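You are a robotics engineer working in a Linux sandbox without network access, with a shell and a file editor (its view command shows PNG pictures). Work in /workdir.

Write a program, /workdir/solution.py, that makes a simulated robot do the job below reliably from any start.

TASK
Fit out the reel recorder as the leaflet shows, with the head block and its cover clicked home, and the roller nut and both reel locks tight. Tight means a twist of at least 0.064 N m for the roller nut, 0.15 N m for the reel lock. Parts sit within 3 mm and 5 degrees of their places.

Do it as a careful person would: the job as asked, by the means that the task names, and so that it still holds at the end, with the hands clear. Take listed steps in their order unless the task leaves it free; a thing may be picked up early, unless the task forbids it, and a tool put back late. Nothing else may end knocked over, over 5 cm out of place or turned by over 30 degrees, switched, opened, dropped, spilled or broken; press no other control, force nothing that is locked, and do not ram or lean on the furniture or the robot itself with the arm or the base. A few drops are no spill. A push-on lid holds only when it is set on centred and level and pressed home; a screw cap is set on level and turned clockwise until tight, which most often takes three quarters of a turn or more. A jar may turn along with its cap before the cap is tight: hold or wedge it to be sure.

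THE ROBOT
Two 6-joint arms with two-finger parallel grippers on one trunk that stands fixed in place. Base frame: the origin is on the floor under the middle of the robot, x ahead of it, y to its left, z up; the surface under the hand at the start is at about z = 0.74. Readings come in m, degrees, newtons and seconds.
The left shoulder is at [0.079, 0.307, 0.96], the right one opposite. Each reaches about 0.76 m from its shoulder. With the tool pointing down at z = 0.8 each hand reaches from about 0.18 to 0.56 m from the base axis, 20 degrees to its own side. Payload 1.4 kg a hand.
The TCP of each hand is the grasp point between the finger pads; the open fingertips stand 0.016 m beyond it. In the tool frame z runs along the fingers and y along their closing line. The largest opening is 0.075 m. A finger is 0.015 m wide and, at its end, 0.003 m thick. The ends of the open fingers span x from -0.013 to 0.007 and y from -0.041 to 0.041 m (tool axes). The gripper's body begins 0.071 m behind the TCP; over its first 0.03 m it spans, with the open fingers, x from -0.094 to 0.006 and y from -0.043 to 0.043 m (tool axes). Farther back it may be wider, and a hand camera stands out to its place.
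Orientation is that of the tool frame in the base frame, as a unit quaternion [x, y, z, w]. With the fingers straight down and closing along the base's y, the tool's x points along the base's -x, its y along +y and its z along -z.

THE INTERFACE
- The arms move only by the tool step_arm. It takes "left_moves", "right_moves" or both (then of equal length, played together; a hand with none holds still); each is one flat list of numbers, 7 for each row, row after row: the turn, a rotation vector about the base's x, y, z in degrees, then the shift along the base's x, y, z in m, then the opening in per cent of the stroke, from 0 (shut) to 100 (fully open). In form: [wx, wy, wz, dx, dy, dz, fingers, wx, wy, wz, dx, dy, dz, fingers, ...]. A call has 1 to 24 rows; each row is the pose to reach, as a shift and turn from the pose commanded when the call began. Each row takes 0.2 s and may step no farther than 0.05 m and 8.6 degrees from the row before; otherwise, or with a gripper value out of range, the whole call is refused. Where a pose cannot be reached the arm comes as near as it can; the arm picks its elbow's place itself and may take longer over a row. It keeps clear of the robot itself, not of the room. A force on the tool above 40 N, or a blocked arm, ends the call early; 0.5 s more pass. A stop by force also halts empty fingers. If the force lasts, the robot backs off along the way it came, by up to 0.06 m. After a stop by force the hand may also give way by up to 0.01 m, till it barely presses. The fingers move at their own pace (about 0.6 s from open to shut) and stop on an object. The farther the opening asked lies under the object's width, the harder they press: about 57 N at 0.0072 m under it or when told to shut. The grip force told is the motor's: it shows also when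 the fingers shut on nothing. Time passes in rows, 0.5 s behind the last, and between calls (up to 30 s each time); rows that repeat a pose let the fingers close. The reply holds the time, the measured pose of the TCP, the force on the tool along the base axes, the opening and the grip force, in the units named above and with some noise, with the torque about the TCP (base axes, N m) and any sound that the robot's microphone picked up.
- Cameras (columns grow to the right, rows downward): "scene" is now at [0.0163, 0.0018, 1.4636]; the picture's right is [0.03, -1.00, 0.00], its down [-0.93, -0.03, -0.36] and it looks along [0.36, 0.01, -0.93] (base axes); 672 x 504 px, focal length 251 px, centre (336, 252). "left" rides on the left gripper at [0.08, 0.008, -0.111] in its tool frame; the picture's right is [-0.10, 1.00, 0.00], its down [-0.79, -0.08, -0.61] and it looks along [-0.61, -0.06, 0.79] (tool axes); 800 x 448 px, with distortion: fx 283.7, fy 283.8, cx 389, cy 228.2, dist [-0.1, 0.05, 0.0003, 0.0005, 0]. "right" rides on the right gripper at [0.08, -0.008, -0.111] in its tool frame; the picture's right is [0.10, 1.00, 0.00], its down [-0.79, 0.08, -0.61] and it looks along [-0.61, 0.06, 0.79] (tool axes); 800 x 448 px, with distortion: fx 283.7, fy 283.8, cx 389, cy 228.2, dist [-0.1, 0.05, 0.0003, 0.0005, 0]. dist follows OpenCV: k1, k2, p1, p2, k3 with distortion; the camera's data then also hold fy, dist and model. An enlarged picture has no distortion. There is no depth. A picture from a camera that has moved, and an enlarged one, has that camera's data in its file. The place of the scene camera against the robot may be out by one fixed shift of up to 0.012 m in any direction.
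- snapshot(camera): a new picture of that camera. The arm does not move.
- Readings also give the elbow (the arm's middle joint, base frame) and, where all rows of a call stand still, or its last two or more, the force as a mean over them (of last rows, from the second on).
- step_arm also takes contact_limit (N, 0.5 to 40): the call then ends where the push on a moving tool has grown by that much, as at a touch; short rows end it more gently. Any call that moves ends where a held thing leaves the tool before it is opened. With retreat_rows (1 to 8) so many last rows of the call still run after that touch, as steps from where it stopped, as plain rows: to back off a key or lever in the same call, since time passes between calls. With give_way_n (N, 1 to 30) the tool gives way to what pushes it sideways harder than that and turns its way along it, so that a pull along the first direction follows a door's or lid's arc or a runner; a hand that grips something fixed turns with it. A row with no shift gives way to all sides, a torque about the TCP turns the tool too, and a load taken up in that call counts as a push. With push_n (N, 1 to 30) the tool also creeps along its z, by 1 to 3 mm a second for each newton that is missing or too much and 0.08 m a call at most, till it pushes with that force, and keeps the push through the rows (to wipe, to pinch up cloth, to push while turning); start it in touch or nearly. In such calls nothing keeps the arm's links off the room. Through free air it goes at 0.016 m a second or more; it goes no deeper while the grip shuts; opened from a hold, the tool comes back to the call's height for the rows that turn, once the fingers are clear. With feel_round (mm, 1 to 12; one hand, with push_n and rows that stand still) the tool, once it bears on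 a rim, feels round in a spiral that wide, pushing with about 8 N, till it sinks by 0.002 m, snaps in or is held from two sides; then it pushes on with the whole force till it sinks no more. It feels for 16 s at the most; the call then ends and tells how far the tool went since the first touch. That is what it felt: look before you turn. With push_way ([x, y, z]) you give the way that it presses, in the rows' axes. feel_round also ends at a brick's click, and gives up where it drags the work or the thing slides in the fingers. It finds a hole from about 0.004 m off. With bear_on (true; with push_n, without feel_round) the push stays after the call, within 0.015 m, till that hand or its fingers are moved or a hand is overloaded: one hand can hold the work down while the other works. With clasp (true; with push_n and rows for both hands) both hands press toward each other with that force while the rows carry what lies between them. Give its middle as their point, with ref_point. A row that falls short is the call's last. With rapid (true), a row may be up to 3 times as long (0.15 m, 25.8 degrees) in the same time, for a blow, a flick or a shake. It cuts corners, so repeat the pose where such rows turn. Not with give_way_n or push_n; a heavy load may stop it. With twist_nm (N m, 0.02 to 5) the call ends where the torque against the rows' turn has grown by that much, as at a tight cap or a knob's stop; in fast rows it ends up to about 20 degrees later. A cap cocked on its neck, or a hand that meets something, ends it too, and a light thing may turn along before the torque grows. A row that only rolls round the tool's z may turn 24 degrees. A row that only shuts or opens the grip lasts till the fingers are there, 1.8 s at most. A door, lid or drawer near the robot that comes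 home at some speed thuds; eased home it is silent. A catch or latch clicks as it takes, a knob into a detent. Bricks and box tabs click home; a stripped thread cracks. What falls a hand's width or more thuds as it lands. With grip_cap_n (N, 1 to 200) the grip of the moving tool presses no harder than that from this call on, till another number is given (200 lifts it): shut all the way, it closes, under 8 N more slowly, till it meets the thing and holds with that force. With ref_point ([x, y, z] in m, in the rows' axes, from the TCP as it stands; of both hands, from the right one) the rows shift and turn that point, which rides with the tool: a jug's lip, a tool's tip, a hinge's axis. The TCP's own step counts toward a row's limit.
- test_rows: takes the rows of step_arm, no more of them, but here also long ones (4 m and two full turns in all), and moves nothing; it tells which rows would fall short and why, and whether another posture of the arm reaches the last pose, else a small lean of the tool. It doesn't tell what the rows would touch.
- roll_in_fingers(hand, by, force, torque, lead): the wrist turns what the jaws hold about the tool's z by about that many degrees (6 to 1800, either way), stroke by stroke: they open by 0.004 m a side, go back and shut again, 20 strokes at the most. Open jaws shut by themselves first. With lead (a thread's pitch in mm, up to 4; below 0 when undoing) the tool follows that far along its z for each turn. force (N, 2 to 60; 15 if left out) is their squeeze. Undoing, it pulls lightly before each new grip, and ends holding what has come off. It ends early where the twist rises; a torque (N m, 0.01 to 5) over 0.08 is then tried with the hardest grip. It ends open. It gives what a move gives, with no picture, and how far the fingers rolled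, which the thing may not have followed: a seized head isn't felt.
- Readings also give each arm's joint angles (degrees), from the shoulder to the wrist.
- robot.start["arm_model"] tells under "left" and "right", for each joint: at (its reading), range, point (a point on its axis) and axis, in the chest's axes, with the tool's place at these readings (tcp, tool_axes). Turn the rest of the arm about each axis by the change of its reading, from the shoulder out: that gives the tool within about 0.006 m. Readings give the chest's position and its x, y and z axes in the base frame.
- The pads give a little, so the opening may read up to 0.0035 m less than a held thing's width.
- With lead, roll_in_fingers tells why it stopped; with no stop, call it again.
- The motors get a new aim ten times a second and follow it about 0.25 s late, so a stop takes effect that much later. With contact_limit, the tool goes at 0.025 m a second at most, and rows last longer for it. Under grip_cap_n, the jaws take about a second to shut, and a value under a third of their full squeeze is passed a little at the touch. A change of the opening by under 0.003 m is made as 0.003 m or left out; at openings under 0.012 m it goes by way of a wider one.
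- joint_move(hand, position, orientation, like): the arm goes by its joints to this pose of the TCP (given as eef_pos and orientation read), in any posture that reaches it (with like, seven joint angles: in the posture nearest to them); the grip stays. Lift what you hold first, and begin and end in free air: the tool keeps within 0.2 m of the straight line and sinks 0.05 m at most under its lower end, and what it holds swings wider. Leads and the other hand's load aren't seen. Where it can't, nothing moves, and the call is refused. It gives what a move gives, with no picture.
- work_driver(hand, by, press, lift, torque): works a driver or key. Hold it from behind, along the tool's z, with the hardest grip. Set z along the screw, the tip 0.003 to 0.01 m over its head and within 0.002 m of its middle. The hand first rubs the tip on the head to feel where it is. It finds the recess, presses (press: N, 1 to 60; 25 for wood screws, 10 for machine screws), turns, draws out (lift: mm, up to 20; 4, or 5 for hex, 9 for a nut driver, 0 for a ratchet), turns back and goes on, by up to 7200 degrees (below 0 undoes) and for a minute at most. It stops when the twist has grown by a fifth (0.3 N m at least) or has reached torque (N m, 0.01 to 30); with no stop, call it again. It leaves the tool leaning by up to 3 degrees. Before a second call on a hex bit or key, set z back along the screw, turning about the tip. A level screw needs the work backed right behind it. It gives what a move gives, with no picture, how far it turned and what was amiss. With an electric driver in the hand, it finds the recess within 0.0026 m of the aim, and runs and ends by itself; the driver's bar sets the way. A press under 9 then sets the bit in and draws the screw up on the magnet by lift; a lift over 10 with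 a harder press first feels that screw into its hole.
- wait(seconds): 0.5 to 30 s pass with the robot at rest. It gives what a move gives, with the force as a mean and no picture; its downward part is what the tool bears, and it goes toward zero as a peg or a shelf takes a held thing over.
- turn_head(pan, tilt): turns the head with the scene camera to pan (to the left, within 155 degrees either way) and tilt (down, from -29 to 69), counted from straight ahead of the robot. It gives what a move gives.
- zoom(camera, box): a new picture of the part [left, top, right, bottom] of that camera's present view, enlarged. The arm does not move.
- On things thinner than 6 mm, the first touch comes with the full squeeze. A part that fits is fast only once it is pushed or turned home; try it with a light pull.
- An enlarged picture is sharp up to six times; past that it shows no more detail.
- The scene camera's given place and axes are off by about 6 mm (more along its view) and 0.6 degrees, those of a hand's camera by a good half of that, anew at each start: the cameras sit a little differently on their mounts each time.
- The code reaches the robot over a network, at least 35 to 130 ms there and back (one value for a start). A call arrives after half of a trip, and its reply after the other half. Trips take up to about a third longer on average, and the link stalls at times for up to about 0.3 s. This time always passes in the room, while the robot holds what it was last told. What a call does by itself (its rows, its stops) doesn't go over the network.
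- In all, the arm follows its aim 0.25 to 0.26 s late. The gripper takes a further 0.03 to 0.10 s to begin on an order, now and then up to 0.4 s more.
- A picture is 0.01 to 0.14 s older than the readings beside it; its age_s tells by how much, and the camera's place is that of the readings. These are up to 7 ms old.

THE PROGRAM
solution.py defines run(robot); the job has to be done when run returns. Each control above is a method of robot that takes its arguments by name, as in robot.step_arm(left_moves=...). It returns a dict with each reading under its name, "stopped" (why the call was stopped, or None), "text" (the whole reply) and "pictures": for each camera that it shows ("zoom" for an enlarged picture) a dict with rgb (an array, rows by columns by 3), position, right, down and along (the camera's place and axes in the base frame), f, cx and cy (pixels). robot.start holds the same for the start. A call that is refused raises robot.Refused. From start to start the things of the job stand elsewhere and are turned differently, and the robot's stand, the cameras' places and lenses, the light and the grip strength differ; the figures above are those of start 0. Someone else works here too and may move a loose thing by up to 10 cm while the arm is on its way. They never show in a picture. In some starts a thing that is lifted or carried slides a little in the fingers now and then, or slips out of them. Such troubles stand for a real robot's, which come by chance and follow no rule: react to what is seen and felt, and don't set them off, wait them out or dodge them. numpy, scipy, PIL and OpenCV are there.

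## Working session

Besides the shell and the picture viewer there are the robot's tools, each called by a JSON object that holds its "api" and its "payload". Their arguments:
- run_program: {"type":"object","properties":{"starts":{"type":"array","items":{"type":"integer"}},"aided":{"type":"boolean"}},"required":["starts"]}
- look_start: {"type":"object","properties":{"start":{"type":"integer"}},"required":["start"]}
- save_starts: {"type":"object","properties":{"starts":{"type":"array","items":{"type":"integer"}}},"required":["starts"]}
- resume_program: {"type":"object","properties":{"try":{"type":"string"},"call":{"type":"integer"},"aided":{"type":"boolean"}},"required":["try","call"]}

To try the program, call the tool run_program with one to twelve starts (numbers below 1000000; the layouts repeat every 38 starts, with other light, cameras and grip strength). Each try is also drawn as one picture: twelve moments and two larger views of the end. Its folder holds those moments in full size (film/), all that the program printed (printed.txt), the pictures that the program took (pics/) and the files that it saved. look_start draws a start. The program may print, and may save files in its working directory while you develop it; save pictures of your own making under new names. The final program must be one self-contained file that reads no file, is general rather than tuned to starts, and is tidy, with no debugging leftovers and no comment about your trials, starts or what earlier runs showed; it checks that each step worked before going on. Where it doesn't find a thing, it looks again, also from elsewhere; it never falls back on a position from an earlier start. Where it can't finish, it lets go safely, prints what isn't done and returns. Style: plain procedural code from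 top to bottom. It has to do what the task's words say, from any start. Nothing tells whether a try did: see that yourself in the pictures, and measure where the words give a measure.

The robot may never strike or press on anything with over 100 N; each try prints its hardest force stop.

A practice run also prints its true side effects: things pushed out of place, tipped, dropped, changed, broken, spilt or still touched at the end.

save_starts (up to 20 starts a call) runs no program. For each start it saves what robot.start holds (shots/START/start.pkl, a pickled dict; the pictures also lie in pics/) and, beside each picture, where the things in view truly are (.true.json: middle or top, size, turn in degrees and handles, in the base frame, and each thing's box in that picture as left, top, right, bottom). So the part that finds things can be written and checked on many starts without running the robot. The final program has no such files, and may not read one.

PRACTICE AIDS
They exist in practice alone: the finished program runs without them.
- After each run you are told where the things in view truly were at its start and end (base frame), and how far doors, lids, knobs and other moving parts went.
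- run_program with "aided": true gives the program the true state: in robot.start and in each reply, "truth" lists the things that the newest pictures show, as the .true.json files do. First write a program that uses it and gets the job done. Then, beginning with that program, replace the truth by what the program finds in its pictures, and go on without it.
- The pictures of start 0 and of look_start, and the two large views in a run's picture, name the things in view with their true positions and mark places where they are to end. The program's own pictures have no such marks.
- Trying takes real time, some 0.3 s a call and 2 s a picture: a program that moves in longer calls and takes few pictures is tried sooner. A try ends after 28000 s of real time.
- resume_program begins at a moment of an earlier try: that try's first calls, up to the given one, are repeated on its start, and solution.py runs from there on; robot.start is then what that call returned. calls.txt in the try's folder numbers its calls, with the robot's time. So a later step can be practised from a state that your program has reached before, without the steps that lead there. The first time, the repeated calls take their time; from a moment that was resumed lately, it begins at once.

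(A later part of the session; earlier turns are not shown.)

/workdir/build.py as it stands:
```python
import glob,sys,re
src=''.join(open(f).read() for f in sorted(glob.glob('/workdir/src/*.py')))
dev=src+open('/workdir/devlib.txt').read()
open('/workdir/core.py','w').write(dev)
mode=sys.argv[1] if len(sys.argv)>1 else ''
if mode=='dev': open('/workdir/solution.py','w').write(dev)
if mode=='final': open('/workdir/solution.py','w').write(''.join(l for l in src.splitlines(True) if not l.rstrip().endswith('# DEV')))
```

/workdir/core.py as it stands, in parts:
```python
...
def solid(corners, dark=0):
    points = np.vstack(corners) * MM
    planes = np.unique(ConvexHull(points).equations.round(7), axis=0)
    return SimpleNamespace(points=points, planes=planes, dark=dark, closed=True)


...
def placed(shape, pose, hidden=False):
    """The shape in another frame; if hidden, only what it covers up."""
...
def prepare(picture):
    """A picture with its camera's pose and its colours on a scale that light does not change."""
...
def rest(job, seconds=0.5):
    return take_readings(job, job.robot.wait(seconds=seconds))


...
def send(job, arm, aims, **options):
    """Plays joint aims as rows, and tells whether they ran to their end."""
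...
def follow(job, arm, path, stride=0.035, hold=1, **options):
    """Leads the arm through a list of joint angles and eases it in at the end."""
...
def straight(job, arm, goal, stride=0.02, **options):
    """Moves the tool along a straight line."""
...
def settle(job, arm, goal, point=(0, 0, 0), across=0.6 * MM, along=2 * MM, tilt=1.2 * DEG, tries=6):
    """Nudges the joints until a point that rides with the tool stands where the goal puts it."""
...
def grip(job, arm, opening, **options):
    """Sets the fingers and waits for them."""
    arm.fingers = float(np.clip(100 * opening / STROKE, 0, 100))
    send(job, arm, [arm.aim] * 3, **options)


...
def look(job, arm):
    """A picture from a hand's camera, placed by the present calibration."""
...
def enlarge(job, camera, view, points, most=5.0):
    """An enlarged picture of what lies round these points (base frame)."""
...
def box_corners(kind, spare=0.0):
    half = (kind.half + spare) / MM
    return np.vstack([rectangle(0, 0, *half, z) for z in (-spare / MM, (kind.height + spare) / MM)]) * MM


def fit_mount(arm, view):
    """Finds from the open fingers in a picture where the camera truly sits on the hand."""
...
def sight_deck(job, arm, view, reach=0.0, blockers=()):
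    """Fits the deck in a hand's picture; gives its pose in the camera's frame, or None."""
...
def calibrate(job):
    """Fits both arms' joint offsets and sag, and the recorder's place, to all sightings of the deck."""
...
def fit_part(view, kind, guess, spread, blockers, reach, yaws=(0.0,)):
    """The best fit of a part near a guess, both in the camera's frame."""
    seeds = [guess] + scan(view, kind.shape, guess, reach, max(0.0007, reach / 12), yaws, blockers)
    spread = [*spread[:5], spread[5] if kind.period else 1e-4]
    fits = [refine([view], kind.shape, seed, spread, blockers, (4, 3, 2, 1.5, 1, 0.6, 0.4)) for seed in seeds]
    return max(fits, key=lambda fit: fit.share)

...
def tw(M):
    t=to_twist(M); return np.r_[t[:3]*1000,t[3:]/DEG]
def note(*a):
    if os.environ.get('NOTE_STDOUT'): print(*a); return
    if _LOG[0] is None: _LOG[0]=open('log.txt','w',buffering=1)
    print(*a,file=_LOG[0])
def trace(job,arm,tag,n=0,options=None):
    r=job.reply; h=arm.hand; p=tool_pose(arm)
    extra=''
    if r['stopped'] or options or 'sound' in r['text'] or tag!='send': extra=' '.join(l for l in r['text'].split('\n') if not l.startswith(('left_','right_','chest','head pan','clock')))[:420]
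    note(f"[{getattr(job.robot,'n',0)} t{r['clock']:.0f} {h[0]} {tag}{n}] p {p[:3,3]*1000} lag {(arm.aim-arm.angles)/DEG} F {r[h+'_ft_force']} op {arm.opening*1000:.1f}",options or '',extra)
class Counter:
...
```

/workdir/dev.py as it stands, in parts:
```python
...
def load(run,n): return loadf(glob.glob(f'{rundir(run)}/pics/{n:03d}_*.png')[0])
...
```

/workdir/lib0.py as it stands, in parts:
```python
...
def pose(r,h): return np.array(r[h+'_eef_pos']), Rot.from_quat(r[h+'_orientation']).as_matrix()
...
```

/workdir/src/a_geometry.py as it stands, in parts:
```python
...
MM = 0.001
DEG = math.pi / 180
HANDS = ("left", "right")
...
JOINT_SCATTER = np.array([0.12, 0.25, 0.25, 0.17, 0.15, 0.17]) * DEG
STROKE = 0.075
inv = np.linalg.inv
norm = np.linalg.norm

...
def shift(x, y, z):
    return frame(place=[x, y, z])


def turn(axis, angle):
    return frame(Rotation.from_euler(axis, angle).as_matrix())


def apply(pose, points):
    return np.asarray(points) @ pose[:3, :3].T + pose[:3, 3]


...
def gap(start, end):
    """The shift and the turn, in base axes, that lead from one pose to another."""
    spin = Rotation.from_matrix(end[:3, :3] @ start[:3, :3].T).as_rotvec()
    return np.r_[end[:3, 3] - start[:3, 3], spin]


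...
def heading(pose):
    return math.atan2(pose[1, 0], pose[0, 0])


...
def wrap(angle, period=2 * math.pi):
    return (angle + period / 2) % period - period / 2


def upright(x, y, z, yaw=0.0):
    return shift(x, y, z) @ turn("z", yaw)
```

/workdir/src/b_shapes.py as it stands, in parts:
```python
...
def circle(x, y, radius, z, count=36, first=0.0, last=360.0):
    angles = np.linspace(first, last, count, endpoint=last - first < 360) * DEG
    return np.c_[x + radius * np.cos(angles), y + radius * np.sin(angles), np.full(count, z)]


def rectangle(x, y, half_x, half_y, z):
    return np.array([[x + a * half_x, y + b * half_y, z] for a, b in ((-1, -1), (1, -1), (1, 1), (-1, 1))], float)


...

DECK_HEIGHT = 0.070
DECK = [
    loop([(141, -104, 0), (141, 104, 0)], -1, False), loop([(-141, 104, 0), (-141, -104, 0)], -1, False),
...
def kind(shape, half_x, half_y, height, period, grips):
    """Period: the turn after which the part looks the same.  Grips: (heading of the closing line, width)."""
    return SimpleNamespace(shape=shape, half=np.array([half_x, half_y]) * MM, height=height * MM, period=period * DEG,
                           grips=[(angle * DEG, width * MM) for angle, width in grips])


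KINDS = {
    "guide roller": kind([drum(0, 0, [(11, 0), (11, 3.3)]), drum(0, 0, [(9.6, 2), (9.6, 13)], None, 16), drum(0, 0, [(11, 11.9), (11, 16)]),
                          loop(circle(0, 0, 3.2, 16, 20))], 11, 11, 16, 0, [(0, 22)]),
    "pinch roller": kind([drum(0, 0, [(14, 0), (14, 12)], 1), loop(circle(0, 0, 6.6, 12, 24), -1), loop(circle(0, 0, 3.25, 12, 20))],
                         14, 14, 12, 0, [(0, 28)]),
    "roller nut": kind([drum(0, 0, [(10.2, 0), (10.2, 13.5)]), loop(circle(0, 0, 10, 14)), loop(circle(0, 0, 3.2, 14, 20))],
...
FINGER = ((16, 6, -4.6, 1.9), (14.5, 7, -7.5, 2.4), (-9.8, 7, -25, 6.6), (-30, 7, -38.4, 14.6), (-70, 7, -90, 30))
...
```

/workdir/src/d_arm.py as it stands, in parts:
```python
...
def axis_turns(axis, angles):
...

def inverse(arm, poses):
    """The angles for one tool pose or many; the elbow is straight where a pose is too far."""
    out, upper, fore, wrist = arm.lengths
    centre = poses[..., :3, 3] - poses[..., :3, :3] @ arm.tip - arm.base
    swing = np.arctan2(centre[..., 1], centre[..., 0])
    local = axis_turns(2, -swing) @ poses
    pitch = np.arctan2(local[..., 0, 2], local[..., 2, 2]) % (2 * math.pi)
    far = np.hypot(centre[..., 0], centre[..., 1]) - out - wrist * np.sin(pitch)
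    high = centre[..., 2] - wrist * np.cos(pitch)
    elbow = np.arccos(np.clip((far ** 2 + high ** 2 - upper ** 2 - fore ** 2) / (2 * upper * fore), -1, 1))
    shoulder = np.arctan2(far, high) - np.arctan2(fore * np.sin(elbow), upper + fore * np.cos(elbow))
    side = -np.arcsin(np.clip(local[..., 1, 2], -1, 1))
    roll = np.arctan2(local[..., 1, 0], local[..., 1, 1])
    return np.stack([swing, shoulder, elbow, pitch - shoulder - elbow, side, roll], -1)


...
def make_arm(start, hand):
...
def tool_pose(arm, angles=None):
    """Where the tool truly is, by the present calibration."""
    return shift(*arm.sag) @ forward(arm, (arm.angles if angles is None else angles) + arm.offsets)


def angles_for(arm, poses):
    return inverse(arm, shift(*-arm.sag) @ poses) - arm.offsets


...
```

View /workdir/runs/007_start3/film.png

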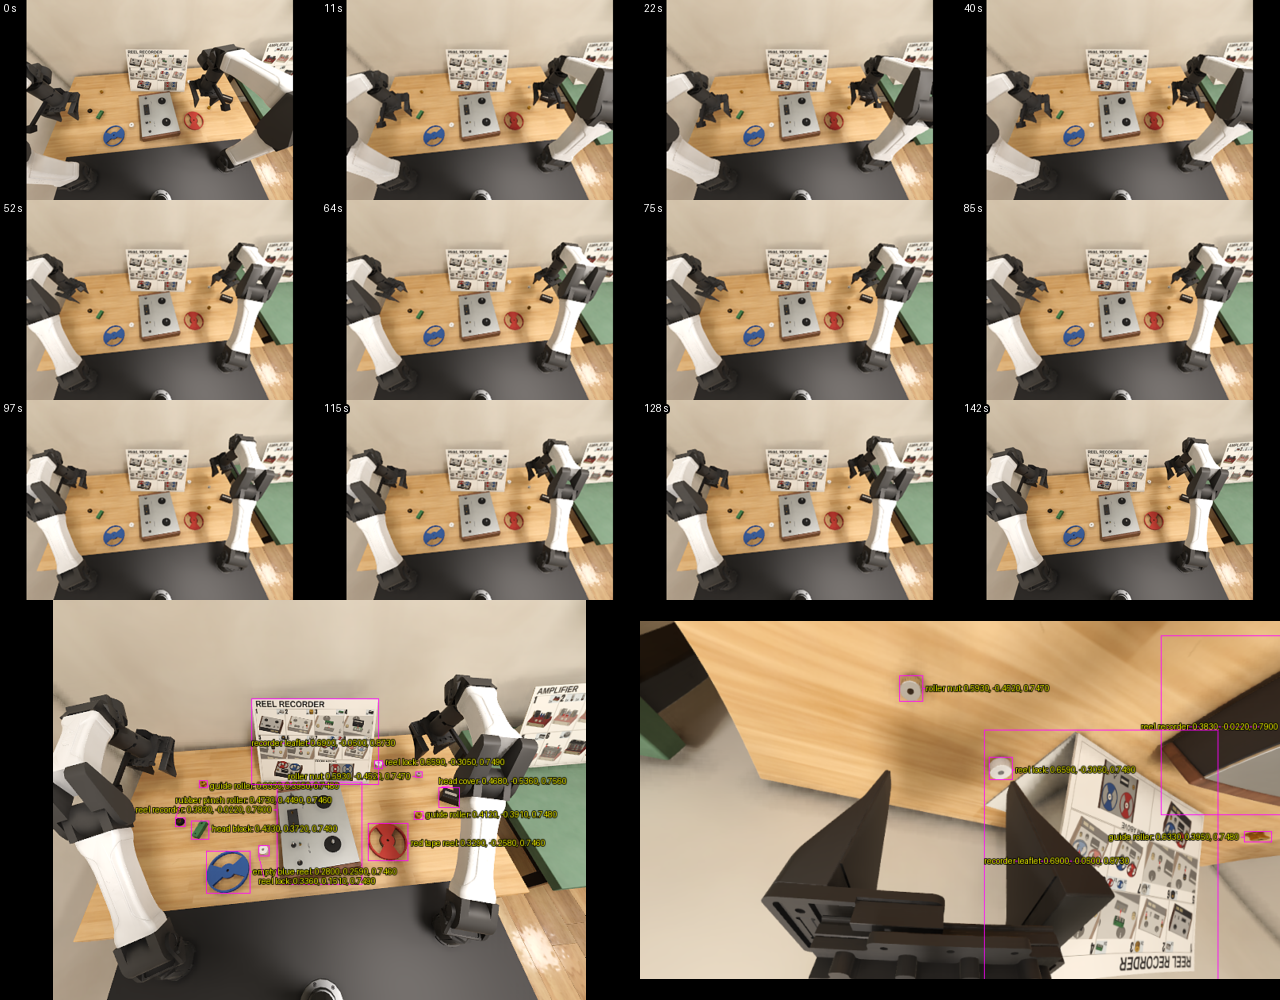

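```bash
cd /workdir && cat > src/g_planning.py <<'E'


# ---------------------------------------------------------------- keeping clear of things

def box_points(low, high, spacing):
    """Points on the faces of a box (mm)."""
    ticks = [np.linspace(a, b, max(2, math.ceil((b - a) / spacing) + 1)) for a, b in zip(low, high)]
    points = np.stack(np.meshgrid(*ticks), -1).reshape(-1, 3)
    return points[((points == low) | (points == high)).any(1)] * MM


BODY_POINTS = np.vstack([box_points((-96, -56, -120), (10, 56, -69), 40), box_points((60, -28, -142), (108, 28, -88), 30),
                         box_points((-84, -40, -280), (-4, 40, -160), 80)])


def finger_points(opening):
    levels = np.array(FINGER[::-1], float)
    points = []
    for z in (15, 7, -1, -10, -20, -32, -50):
        front, back, thick = (np.interp(z, levels[:, 0], levels[:, column]) for column in (1, 2, 3))
        for x, out in ((front, 0), (back, 0), ((front + back) / 2, 0), (front, thick), (back, thick)):
            points += [(x, side * (opening / MM / 2 + out), z) for side in (-1, 1)]
    return np.array(points) * MM


def obstacle(pose, half_x, half_y, height, rounded=False):
    return inv(pose @ shift(0, 0, height / 2)), np.array([half_x, half_y, height / 2]), rounded


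def obstacles(job, but=None):
    lean_back = math.acos(LEAFLET_HEIGHT / LEAFLET_SIZE[1])
    found = [obstacle(job.recorder @ shift(0, -0.002, -DECK_HEIGHT), 0.153, 0.115, DECK_HEIGHT),
             obstacle(job.leaflet @ turn("x", -lean_back) @ shift(0, 0.025, -0.01), 0.218, 0.035, LEAFLET_SIZE[1] + 0.025),
             obstacle(job.leaflet @ shift(0, 0.13, 0), 0.215, 0.07, 0.2)]
    found += [obstacle(job.recorder @ shift(x * MM, y * MM, 0), radius * MM, radius * MM, top * MM, True) for x, y, radius, top in POSTS]
    for part in job.parts:
        if part is not but and part.pose is not None:
            spare = 0.0 if part.seated else 0.004
            found.append(obstacle(part.pose, *part.kind.half + spare, part.kind.height, part.kind.half[0] == part.kind.half[1]))
    return found


def clearance(points, things):
    """The least distance from each set of points to any obstacle, up to 0.03 m."""
    least = np.full(points.shape[:-2], 0.03)
    low, high = points.min(-2), points.max(-2)
    for into, half, rounded in things:
        middle = -into[:3, 3] @ into[:3, :3]
        near = norm(np.clip(middle, low, high) - middle, axis=-1) < norm(half) + 0.03
        local = np.abs(apply(into, points[near]))
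        if rounded:
            local[..., 0], local[..., 1] = np.hypot(local[..., 0], local[..., 1]), 0
        over = local - half
        distance = norm(np.maximum(over, 0), axis=-1) + np.minimum(over.max(-1), 0)
        least[near] = np.minimum(least[near], distance.min(-1, initial=0.03))
    return least


def carried(poses, points):
    return points @ np.swapaxes(poses[..., :3, :3], -1, -2) + poses[..., None, :3, 3]


def joint_room(arm, angles):
    """How far each set of angles is from the nearest limit or from a straight elbow."""
    room = np.minimum(angles - arm.limits[0], arm.limits[1] - angles).min(-1)
    return np.minimum(room, np.minimum(angles[..., 2], (angles + arm.offsets)[..., 2]) - LEAST_BEND)


def pose_costs(job, arm, poses, opening, things, rise):
    """How awkward it is to bring the tool down to each of these poses from so much higher."""
    angles = angles_for(arm, poses)
    room = np.minimum(joint_room(arm, angles), joint_room(arm, angles_for(arm, shift(0, 0, rise) @ poses)))
    costs = np.where(room > 3 * DEG, 3 * np.exp(-room / (10 * DEG)) + 0.3 * angles[..., 5] ** 2 + 2 * angles[..., 4] ** 2, np.inf)
    fine = np.isfinite(costs)
    body = carried(poses[fine], BODY_POINTS)
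    body_room = np.minimum(clearance(body, things), body[..., 2].min(-1, initial=9) - job.table) - 0.002
    room = np.minimum(clearance(carried(poses[fine], finger_points(opening)), things) + 0.004, body_room / 2 + 0.002)
    costs[fine] += np.where(room > 0.004, 8 * np.exp(-(room - 0.004) / 0.003), 30 + (0.004 - room) * 3000)
    return costs


# ---------------------------------------------------------------- choosing how to hold a part

def hold_pose(kind, heading_angle, pitch):
    """The tool in a part's frame: the closing line level, the finger tips just above the part's foot."""
    tool = turn("z", heading_angle - math.pi / 2) @ turn("y", math.pi - pitch)
    tips = apply(tool, [(x * MM, 0, z * MM) for z, front, back, _ in FINGER[:2] for x in (front, back)])
    pinch = apply(tool, [-1.5 * MM, 0, 9 * MM])
    return shift(-pinch[0], -pinch[1], max(0.0025, kind.height - 0.02) - tips[:, 2].min()) @ tool


def holds_of(kind):
    turns = (0, math.pi) if kind.period > math.pi else (0,)
    sways = (0, -15 * DEG, 15 * DEG) if kind.half[0] > 0.05 else (0,)
    return [SimpleNamespace(tool=hold_pose(kind, angle + extra + sway, pitch), width=width, pitch=pitch,
                            opening=min(STROKE, width + 0.018), cost=5 * pitch + 4 * pitch ** 2 + abs(sway) + 10 * width)
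            for angle, width in kind.grips for extra in turns for sway in sways for pitch in np.arange(0, 55, 6) * DEG]


def look_alikes(pose, period):
    return pose @ axis_turns(2, np.arange(0, 2 * math.pi - 0.01, period or 15 * DEG))


def hold_costs(job, part, holds, poses, rise):
    """Costs by arm, hold and part pose."""
    things = obstacles(job, part)
    return np.array([[pose_costs(job, arm, poses @ hold.tool, hold.opening, things, rise) for hold in holds] for arm in job.arms])


def seat_options(job, part):
    """The poses in which a part may go onto its seat, and a cost for those that differ from the leaflet's."""
    poses = look_alikes(job.recorder @ part.seat, 0 if part.kind.half[0] == part.kind.half[1] else part.kind.period)
    period = part.kind.period or 1e-9
    return poses, np.array([4.0 * (abs(wrap(heading(inv(poses[0]) @ pose), period)) > 0.01) for pose in poses])


def free_spots(job, part):
    """Clear places on the table, amid the things that stood on it at the start."""
    ticks = np.arange(-0.4, 0.41, 0.035)
    spots = np.stack(np.meshgrid(ticks, ticks), -1).reshape(-1, 2) + job.recorder[:2, 3]
    spots = spots[(spots @ job.ground[:, :2].T + job.ground[:, 2]).max(1) < 0.01]
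    poses = np.array([upright(x, y, job.table) for x, y in spots])
    radius = part.kind.half.max() / MM
    rings = np.vstack([circle(0, 0, radius * share, 8, 16) for share in (0.1, 0.55, 1)]) * MM
    poses = poses[clearance(carried(poses, rings), obstacles(job, part)) > 0.02]
    return poses[np.argsort(norm(poses[:, :2, 3] - [0.3, 0], axis=1))[:50]]


def plan_move(job, part):
    """Chooses arm and hold; and a stop on the table where no hold reaches both part and seat well."""
    holds = holds_of(part.kind)
    own = np.array([hold.cost for hold in holds])
    lying = look_alikes(part.pose, part.kind.period)
    seats, unlike = seat_options(job, part)
    taking = hold_costs(job, part, holds, lying, 0.03)
    seating = (hold_costs(job, part, holds, seats, 0.035) + unlike).min(2) + own * (3 if part.torque else 1)
    total = taking.min(2) + seating
    side, number = np.unravel_index(total.argmin(), total.shape)
    cost, stop = total[side, number], None
    spots = free_spots(job, part) if cost > RELAY_COST + seating.min() else []
    for spot in spots:
        turned = look_alikes(spot, 30 * DEG)
        there = hold_costs(job, part, holds, turned, 0.03)
        alike = round(part.kind.period / (30 * DEG)) or 1
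        there = there.reshape(*there.shape[:2], -1, alike).min(2)
        bringing = there + (taking.min(2) + own / 2)[..., None]
        relays = bringing + (there + seating[..., None]).min((0, 1)) + RELAY_COST + norm(spot[:2, 3] - part.pose[:2, 3])
        if relays.min() < cost:
            side, number, index = np.unravel_index(relays.argmin(), relays.shape)
            cost, stop = relays.min(), turned[index]
    return SimpleNamespace(arm=job.arms[side], hold=holds[number], pose=lying[taking[side, number].argmin()], stop=stop, cost=cost)


# ---------------------------------------------------------------- travelling

def within_reach(arm, poses):
    """Angles for poses in the air, which may fall short of them."""
    angles = inverse(arm, shift(*-arm.sag) @ poses, LEAST_BEND + 3 * DEG) - arm.offsets
    return np.clip(angles, arm.limits[0] + 3 * DEG, arm.limits[1] - 3 * DEG)


def way_up(arm, pose, height, inward):
    """Angles that lead from a pose up to a height, and then toward the arm's own foot."""
    back = np.r_[arm.base[:2] - pose[:2, 3], 0]
    top = np.array([0, 0, max(0.0, height - pose[2, 3])])
    steps = [top * part for part in (0.25, 0.5, 0.75, 1)] + [top + back * min(inward / norm(back), 0.4)]
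    return within_reach(arm, np.array([shift(*step) @ pose for step in steps]))


def travel(job, arm, goal):
    """Goes up, across and down to a pose, by the first way that is clear."""
    things, here, end = obstacles(job, arm.held), tool_pose(arm), within_reach(arm, goal)
    points = np.vstack([BODY_POINTS, finger_points(arm.opening)])
    if arm.held:
        points = np.vstack([points, apply(arm.holding, box_points((*-arm.held.kind.half / MM, 0), (*arm.held.kind.half / MM, 5), 25))])
    best = None
    for height, inward in ((0, 0), (0.17, 0), (0.2, 0), (0.19, 0.06), (0.23, 0.12), (0.28, 0.18)):
        up, down = way_up(arm, here, job.table + height, inward), way_up(arm, goal, job.table + height, inward)
        path = np.vstack([up, np.linspace(up[-1], down[-1], 24), down[::-1], end])
        cloud = carried(tool_pose(arm, path), points)
        room = np.minimum(clearance(cloud, things), cloud[..., 2].min(1) - job.table)
        margin = room[5:-5].min() - min(0.025, room[0], room[-1]) if height == 0 else room[3:-4].min() - 0.02
        if best is None or margin > best[0]:
            best = margin, path
        if margin > -0.002:
            break
    note("travel", arm.hand, height, inward, round(best[0], 3), end / DEG)  # DEV
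    return follow(job, arm, best[1], hold=2)


def park(job, arm):
    side = 1 if arm.hand == "left" else -1
    goal = shift(*arm.base[:2], job.table + 0.25) @ turn("z", side * 75 * DEG) @ shift(0.22, 0, 0) @ turn("y", math.pi)
    if norm(gap(tool_pose(arm), goal)[:3]) > 0.04:
        travel(job, arm, goal)
E
python3 - <<'E'
s=open('/workdir/src/a_geometry.py').read()
s=s.replace('STROKE = 0.075','STROKE = 0.075\nLEAST_BEND = 10 * DEG\nRELAY_COST = 7.0')
open('/workdir/src/a_geometry.py','w').write(s)
s=open('/workdir/src/d_arm.py').read()
s=s.replace('def inverse(arm, poses):','def inverse(arm, poses, least_bend=0.0):').replace('the elbow is straight where a pose is too far','the elbow bends the least where a pose is too far')
s=s.replace('(2 * upper * fore), -1, 1))','(2 * upper * fore), -1, math.cos(least_bend)))')
open('/workdir/src/d_arm.py','w').write(s)
s=open('/workdir/src/b_shapes.py').read()
s=s.replace('DECK_HEIGHT = 0.070\n','''LEAFLET_SIZE, LEAFLET_HEIGHT = (0.420, 0.297), 0.265
DECK_HEIGHT = 0.070
POSTS = ((-77, 43, 6, 31), (77, 43, 6, 31), (-77, 43, 26, 6), (77, 43, 26, 6), (-117, -62, 5, 24), (117, -62, 5, 24),
         (61, -74, 5, 27), (61, -54, 4, 17), (-48, -66, 5, 18), (-8, -66, 5, 18))
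''')
s+='''

# The leaflet's steps: kind, seat on the deck (mm), top of the pin that it goes over (mm), thread pitch (mm), twist (N m).
STEPS = (("guide roller", (-117, -62, 4), 24, 0, 0), ("guide roller", (117, -62, 4), 24, 0, 0),
         ("head block", (-28, -66, 6), 18, 0, 0), ("head cover", (-28, -66, 0), 24.5, 0, 0),
         ("pinch roller", (61, -74, 4), 27, 0, 0), ("roller nut", (61, -74, 16), 27, 1.0, 0.064),
         ("red reel", (-77, 43, 6), 31, 0, 0), ("blue reel", (77, 43, 6), 31, 0, 0),
         ("reel lock", (-77, 43, 18), 31, 1.25, 0.15), ("reel lock", (77, 43, 18), 31, 1.25, 0.15))
'''
open('/workdir/src/b_shapes.py','w').write(s)
E
cat >> devlib.txt <<'E'
NAMES={'rubber pinch roller':'pinch roller','red tape reel':'red reel','empty blue reel':'blue reel'}
def true_things(truth):
    out=[]
    for t in truth:
        n=NAMES.get(t['name'],t['name'])
        if n in KINDS:
            P=upright(*t['centre'][:2],t['foot_top_z'][0],t['yaw']*DEG)
            if n=='head block': P=P@shift(0,0.001,0)
            out.append((n,P))
    return out
def aided_job(robot,start,truth):
    job=SimpleNamespace(robot=robot,reply=start,arms=[make_arm(start,h) for h in HANDS],table=0.74,sightings=[],calibration=np.zeros(21),parts=[])
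    rec=[t for t in truth if t['name']=='reel recorder'][0]
    job.surveyed=np.array([*rec['centre'][:2],rec['yaw']*DEG]); job.recorder=upright(*rec['centre'][:2],0.81,rec['yaw']*DEG)
    job.leaflet=upright(rec['centre'][0]+0.215,rec['centre'][1],0.74,-math.pi/2)
    T=true_things(truth)
    for name,seat,pin,lead,torque in STEPS:
        S=shift(*np.array(seat)*MM); c=[i for i,t in enumerate(T) if t[0]==name]
        P=T.pop(min(c,key=lambda i:norm((T[i][1]-job.recorder@S)[:2,3])))[1] if c else None
        job.parts.append(SimpleNamespace(name=name,kind=KINDS[name],seat=S,pin=pin*MM,lead=lead,torque=torque,pose=P,seated=False))
    pts=[p.pose[:2,3] for p in job.parts if p.pose is not None]+list(apply(job.recorder,rectangle(0,0,153,112,0)*MM)[:,:2])
    job.ground=ConvexHull(pts).equations
    return job
E
python3 build.py; cat > tmp/t2.py <<'E'
import sys,os; sys.path.insert(0,'/workdir'); os.environ['NOTE_STDOUT']='1'
from dev import *
def alltruth(i):
    T={}
    for f in glob.glob(f'/workdir/shots/{i}/pics/*.true.json'):
        for t in json.load(open(f))['things']: T[(t['name'],*t['centre'])]=t
    return list(T.values())
if __name__=='__main__':
  for i in range(20):
    s=pickle.load(open(f'shots/{i}/start.pkl','rb')); job=aided_job(None,s,alltruth(i)); o=[]; t=time.time()
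    for p in job.parts:
        if p.pose is None: continue
        txt=p.name.split()[-1 if p.name[0] in 'hr' and p.name!='red reel' else 0][:3]
        for k in range(3):
            pl=plan_move(job,p); txt+=f" {pl.arm.hand[0]}{pl.hold.pitch/DEG:.0f}:{pl.cost:.0f}"
            if pl.stop is None: break
            p.pose=pl.stop; txt+='>'
        p.pose=job.recorder@p.seat; p.seated=True; o.append(txt)
    print(i,'|'.join(o),round(time.time()-t,1))
E
python3 tmp/t2.py
```

```text
0 gui l0:2|gui r18:4|blo l0:2|cov r0:2|pin l18:4|nut r0:4|red r12:3|blu l48:58|loc l0:4|loc r6:15> l0:6 6.6
1 gui l0:2|gui r30:5|blo l12:6|cov r6:2|pin l24:6|nut r42:26|red r6:3|blu l0:2|loc r0:5|loc l36:16> l0:5 4.1
2 gui l0:1|gui r0:1|blo l0:2|cov r0:2|pin l0:1|red r18:4|blu l12:3|loc l18:15|loc r24:13 4.0
3 gui l24:5|gui r0:1|blo l0:1|cov r6:3|pin l0:1|nut r18:8|red r0:3|blu l0:3|loc r0:8|loc r42:21> r0:4 2.8
4 gui l0:1|gui l0:2|blo l24:12> l0:2|cov r0:10> l0:2|pin l24:4|nut l30:46> l0:2|red l12:3|blu l0:3|loc l0:4|loc l0:7 4.8
5 gui l18:3|gui r30:5|blo l30:12> l0:2|cov l0:inf|pin l12:3|nut r0:3|red r6:13> l24:4|blu l18:4|loc l24:15|loc r24:12 9.1
6 gui r36:112|gui l0:2|blo l0:1|cov r6:2|pin l18:4|nut r0:3|red r0:2|blu l36:14|loc r0:4|loc l0:4 5.4
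7 gui r30:5|gui l24:4|blo l36:9|cov r6:3|pin l24:5|nut r24:10|red r24:5|blu l0:3|loc l0:4|loc r0:13> l0:5 5.7
8 gui r6:3|gui l18:3|blo l0:4|cov r0:1|pin l0:3|nut r0:2|red r12:4|blu l6:3|loc r0:120|loc l0:5 2.6
9 gui l0:1|gui r24:4|blo l18:11> l0:1|cov r6:2|pin l0:2|nut r0:3|red r30:7|blu l12:3|loc l24:12|loc r0:5 6.3
10 gui l6:2|gui r18:3|blo l18:5|cov l36:9|pin l0:1|nut l0:2|red r18:4|blu l0:2|loc r18:10|loc l0:4 2.4
11 gui r6:2|gui l12:3|blo l0:2|cov l0:2|pin l0:2|nut r24:11|red r24:6|blu l0:2|loc l0:5|loc l0:5 2.6
12 gui r24:64|gui l6:2|blo l0:1|cov r6:2|pin l0:2|nut r42:51> r0:2|red r24:8|blu l12:3|loc l18:11|loc l18:10 4.2
13 gui r0:1|gui l30:6|blo l0:3|cov r0:1|pin l12:3|nut r0:3|red r0:2|blu l0:2|loc l0:5|loc r0:7 1.2
14 gui l0:2|gui r0:1|blo l0:2|cov r0:2|pin l12:3|nut r30:12> r0:2|red r24:5|blu l24:6|loc l0:4|loc r0:5 2.7
15 gui r0:1|gui l12:3|blo l24:6|cov r36:7|pin l6:2|nut r24:10|red r12:3|blu l12:3|loc l0:4|loc l0:4 2.7
16 gui l0:1|gui r24:57|blo l0:2|cov r0:2|pin l0:3|nut r0:2|red r18:4|blu l6:4|loc l0:4|loc r0:6 2.5
17 gui l0:2|gui r42:10|blo l0:1|cov l0:inf|pin l6:2|nut r0:11> l0:3|red l0:2|blu l0:2|loc r6:12> l0:4|loc l42:22> l0:5 8.5
18 gui l12:3|gui r0:2|blo l12:3|cov l0:inf|pin l0:inf|nut r0:4|red r30:7|blu r36:8|loc l24:13|loc r0:6 3.6
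19 gui l36:7|gui r6:2|blo l12:43|cov r30:6|pin l0:1|nut r0:5|red l0:2|blu l0:2|loc l18:10|loc r0:12> l0:5 5.3
```

```bash
cd /workdir && cat > exp1.py <<'E'
import sys; sys.path.insert(0,'/workdir')
from core import *
def spin_like(pose,like,period):
    """pose turned about its own z so as to be nearest to like"""
    a=heading(inv(pose)@like)
    return pose@turn('z',a if not period else a-wrap(a,period))
def see_lying(job,arm,part,reach):
    view=look(job,arm); close=enlarge(job,arm.hand,view,apply(part.pose,box_corners(part.kind,reach+0.004)))
    yaws=np.arange(-6,7,3)*DEG if part.kind.period else (0,)
    f=fit_part(close,part.kind,inv(view.pose)@part.pose,[.01,.01,.004,.015,.015,.06],view.hand,reach,yaws)
    P=view.pose@f.pose; note('  lying',part.name,round(f.share,2),f.count,tw(inv(part.pose)@P),'z',P[2,3])
    part.pose=upright(*P[:3,3],heading(P))
def see_held(job,arm,view,spread=(.003,.001,.003,.03,.06,.03)):
    k=arm.held.kind; close=enlarge(job,arm.hand,view,apply(tool_pose(arm)@arm.holding,box_corners(k,0.006)))
    f=fit_part(close,k,inv(arm.mount)@arm.holding,[.003,.003,.003,.05,.05,.05],view.hand,0.003)
    H=arm.mount@f.pose; note('  held',round(f.share,2),f.count,tw(inv(arm.holding)@H),f.doubt*[1e3,1e3,1e3,57,57,57]); arm.holding=H
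def calib(job,arm):
    c=job.recorder[:2,3]; d=c-arm.base[:2]; az=math.atan2(d[1],d[0]); r=min(norm(d)-0.03,0.42)
    for k,(dr,roll,pitch) in enumerate(((0,0,0),(-.06,60,0),(0,-50,10),(-.03,0,25))):
        G=shift(*arm.base[:2],0.92)@turn('z',az)@shift(r+dr,0,0)@turn('z',roll*DEG)@turn('y',math.pi-pitch*DEG)
        travel(job,arm,G); rest(job); v=look(job,arm)
        if arm.mount_share<0.9: fit_mount(arm,v); v.pose=tool_pose(arm)@arm.mount
        sight_deck(job,arm,v,0.03 if k<2 else 0.012); calibrate(job)
    note('calib',arm.hand,arm.offsets/DEG,arm.sag*1000,arm.mount_share,tw(job.recorder))
def pick(job,part,plan,force=30):
    arm,hold=plan.arm,plan.hold; part.pose=plan.pose
    for o in job.arms:
        if o is not arm: park(job,o)
    arm.fingers=100*hold.opening/STROKE
    travel(job,arm,shift(0,0,0.05)@part.pose@hold.tool); rest(job)
    see_lying(job,arm,part,0.02)
    G=shift(0,0,part.kind.height+0.003)@part.pose@hold.tool
    straight(job,arm,G); settle(job,arm,G,across=0.0012); see_lying(job,arm,part,0.004)
    G=part.pose@hold.tool; straight(job,arm,G,0.008); settle(job,arm,G,across=0.0012,along=0.0012)
    grip(job,arm,0,grip_cap_n=force); rest(job); trace(job,arm,'gripped'); note('grip force',job.reply[arm.hand+'_grip_force'])
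    arm.held=part; arm.holding=inv(hold.tool); arm.holding[:3,3]=(inv(tool_pose(arm))@part.pose)[:3,3]*[1,0,1]
    straight(job,arm,shift(0,0,0.03)@G); rest(job); see_held(job,arm,look(job,arm))
def align(job,part,plan,clear=0.003):
    arm,hold=plan.arm,plan.hold
    seats,unlike=seat_options(job,part)
    c=pose_costs(job,arm,seats@hold.tool,hold.opening,obstacles(job,part),0.035)+unlike; spin=inv(job.recorder)@seats[c.argmin()]
    up=part.pin-part.seat[2,3]
    travel(job,arm,job.recorder@spin@shift(0,0,up+0.02)@inv(arm.holding)); rest(job)
    for h in (0.008,clear,clear):
        v=look(job,arm); see_held(job,arm,v)
        D=sight_deck(job,arm,v,0,placed(part.kind.shape+[solid([box_corners(part.kind,0.001)/MM],None)],inv(arm.mount)@arm.holding,True))
        if h==0.008: calibrate(job); v.pose=tool_pose(arm)@arm.mount
        S=v.pose@D@spin; note('  part rel seat',tw(inv(S)@tool_pose(arm)@arm.holding))
        G=S@shift(0,0,up+h)@inv(arm.holding)
        if abs(gap(tool_pose(arm),G)[2])>0.003: straight(job,arm,G,0.005)
        settle(job,arm,G,arm.holding[:3,3])
    return S
def rel(job,arm,S,tag):
    trace(job,arm,tag); note('  =>',tag,tw(inv(S)@tool_pose(arm)@arm.holding))
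def setup(robot):
    robot=Counter(robot); job=aided_job(robot,robot.start,robot.start['truth'])
    job.leaflet=shift(0.05,0,0)@job.leaflet
    for a in job.arms: fit_mount(a,prepare(robot.start['pictures'][a.hand]))
    return job
def release(job,arm,part,S):
    grip(job,arm,arm.opening+0.012); rel(job,arm,S,'opened')
    arm.held=None; part.seated=True; part.pose=S
    straight(job,arm,shift(0,0,0.035)@tool_pose(arm),0.01); rest(job); rel(job,arm,S,'lifted')
    v=look(job,arm); enlarge(job,arm.hand,v,apply(S,box_corners(part.kind,0.015)))
def truth_of(job,part):
    job.robot.snapshot(camera='scene'); T=[t for t in job.robot.truth if NAMES.get(t['name'],t['name'])==part.name]
    rec=[t for t in job.robot.truth if t['name']=='reel recorder'][0]; R=upright(*rec['centre'][:2],0.81,rec['yaw']*DEG)
    for t in T: note('TRUTH',part.name,apply(inv(R),t['centre'])*1000,t['yaw']-rec['yaw'],t['tilt'],t['foot_top_z'],{k:v for k,v in t.items() if k not in('name','centre','size','yaw','tilt','foot_top_z','box')})
E
cat > solution.py <<'E'
import sys; sys.path.insert(0,'/workdir')
from exp1 import *
def run(robot):
    job=setup(robot); L,R=job.arms
    park(job,R); calib(job,L)
    for i in (0,2):
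        part=job.parts[i]; plan=plan_move(job,part); arm=plan.arm; note('=====',part.name,arm.hand,plan.hold.pitch/DEG,plan.cost)
        pick(job,part,plan); S=align(job,part,plan); rel(job,arm,S,'aligned')
        send(job,arm,[arm.aim]*2,push_n=12 if i==0 else 25,feel_round=4,push_way=[0,0,-1]); rel(job,arm,S,'felt')
        rest(job); rel(job,arm,S,'rest')
        v=look(job,arm); see_held(job,arm,v); rel(job,arm,S,'seen')
        release(job,arm,part,S); truth_of(job,part)
E
```

```text
(no output)
```

{"api": "run_program", "payload": {"starts": [16,14], "aided": true}}

```text
start 16: the program ran to its end; ended at 163 s after 109 calls; force stops 0; side effects: none; picture: runs/008_start16/film.png
truly, at the start (base frame, m): reel recorder middle [0.35, 0.022, 0.79], turned -85.0 degrees; guide roller middle [0.343, 0.392, 0.748], turned -1.0 degrees; guide roller middle [0.557, -0.162, 0.748], turned 158.0 degrees; rubber pinch roller middle [0.548, 0.489, 0.746], turned 83.0 degrees; red tape reel middle [0.423, -0.238, 0.746], turned -76.0 degrees; empty blue reel middle [0.393, 0.282, 0.746], turned -173.0 degrees; head block middle [0.538, 0.365, 0.749], turned 42.0 degrees; head cover middle [0.354, -0.468, 0.756], turned -109.0 degrees; roller nut middle [0.454, -0.376, 0.747], turned -172.0 degrees; reel lock middle [0.267, 0.238, 0.749], turned 93.0 degrees; reel lock middle [0.21, -0.18, 0.749], turned -32.0 degrees
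truly, at the end (base frame, m): reel recorder middle [0.35, 0.022, 0.79], turned -85.0 degrees; guide roller middle [0.305, 0.096, 0.818], turned 119.0 degrees; guide roller middle [0.557, -0.162, 0.748], turned 158.0 degrees; red tape reel middle [0.423, -0.238, 0.746], turned -76.0 degrees; empty blue reel middle [0.393, 0.282, 0.746], turned -173.0 degrees; head block middle [0.281, 0.045, 0.826], turned -86.0 degrees; head cover middle [0.354, -0.468, 0.756], turned -109.0 degrees; roller nut middle [0.454, -0.376, 0.747], turned -172.0 degrees; reel lock middle [0.267, 0.238, 0.749], turned 93.0 degrees; reel lock middle [0.21, -0.18, 0.749], turned -32.0 degrees; recorder leaflet middle [0.692, 0.115, 0.873], turned -90.0 degrees

start 14: the program ran to its end; ended at 160 s after 104 calls; force stops 0; side effects: rec heads is still touched; picture: runs/008_start14/film.png
truly, at the start (base frame, m): reel recorder middle [0.411, 0.011, 0.79], turned -85.0 degrees; guide roller middle [0.482, 0.22, 0.748], turned 46.0 degrees; guide roller middle [0.25, -0.217, 0.748], turned -70.0 degrees; rubber pinch roller middle [0.344, 0.215, 0.746], turned -64.0 degrees; red tape reel middle [0.456, -0.256, 0.746], turned -84.0 degrees; empty blue reel middle [0.492, 0.41, 0.746], turned 50.0 degrees; head block middle [0.291, 0.4, 0.749], turned -78.0 degrees; head cover middle [0.388, -0.385, 0.756], turned 129.0 degrees; roller nut middle [0.659, -0.333, 0.747], turned -69.0 degrees; reel lock middle [0.296, 0.498, 0.749], turned -117.0 degrees; reel lock middle [0.473, -0.419, 0.749], turned 40.0 degrees
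truly, at the end (base frame, m): reel recorder middle [0.411, 0.011, 0.79], turned -85.0 degrees; guide roller middle [0.38, 0.117, 0.818], turned -148.0 degrees; guide roller middle [0.25, -0.217, 0.748], turned -70.0 degrees; rubber pinch roller middle [0.344, 0.215, 0.746], turned -64.0 degrees; red tape reel middle [0.456, -0.256, 0.746], turned -84.0 degrees; empty blue reel middle [0.492, 0.41, 0.746], turned 50.0 degrees; head block middle [0.342, 0.034, 0.827], turned -86.0 degrees; head cover middle [0.388, -0.385, 0.756], turned 129.0 degrees; roller nut middle [0.659, -0.333, 0.747], turned -69.0 degrees; reel lock middle [0.296, 0.498, 0.749], turned -117.0 degrees; reel lock middle [0.473, -0.419, 0.749], turned 40.0 degrees; recorder leaflet middle [0.694, -0.008, 0.873], turned -84.0 degrees
```

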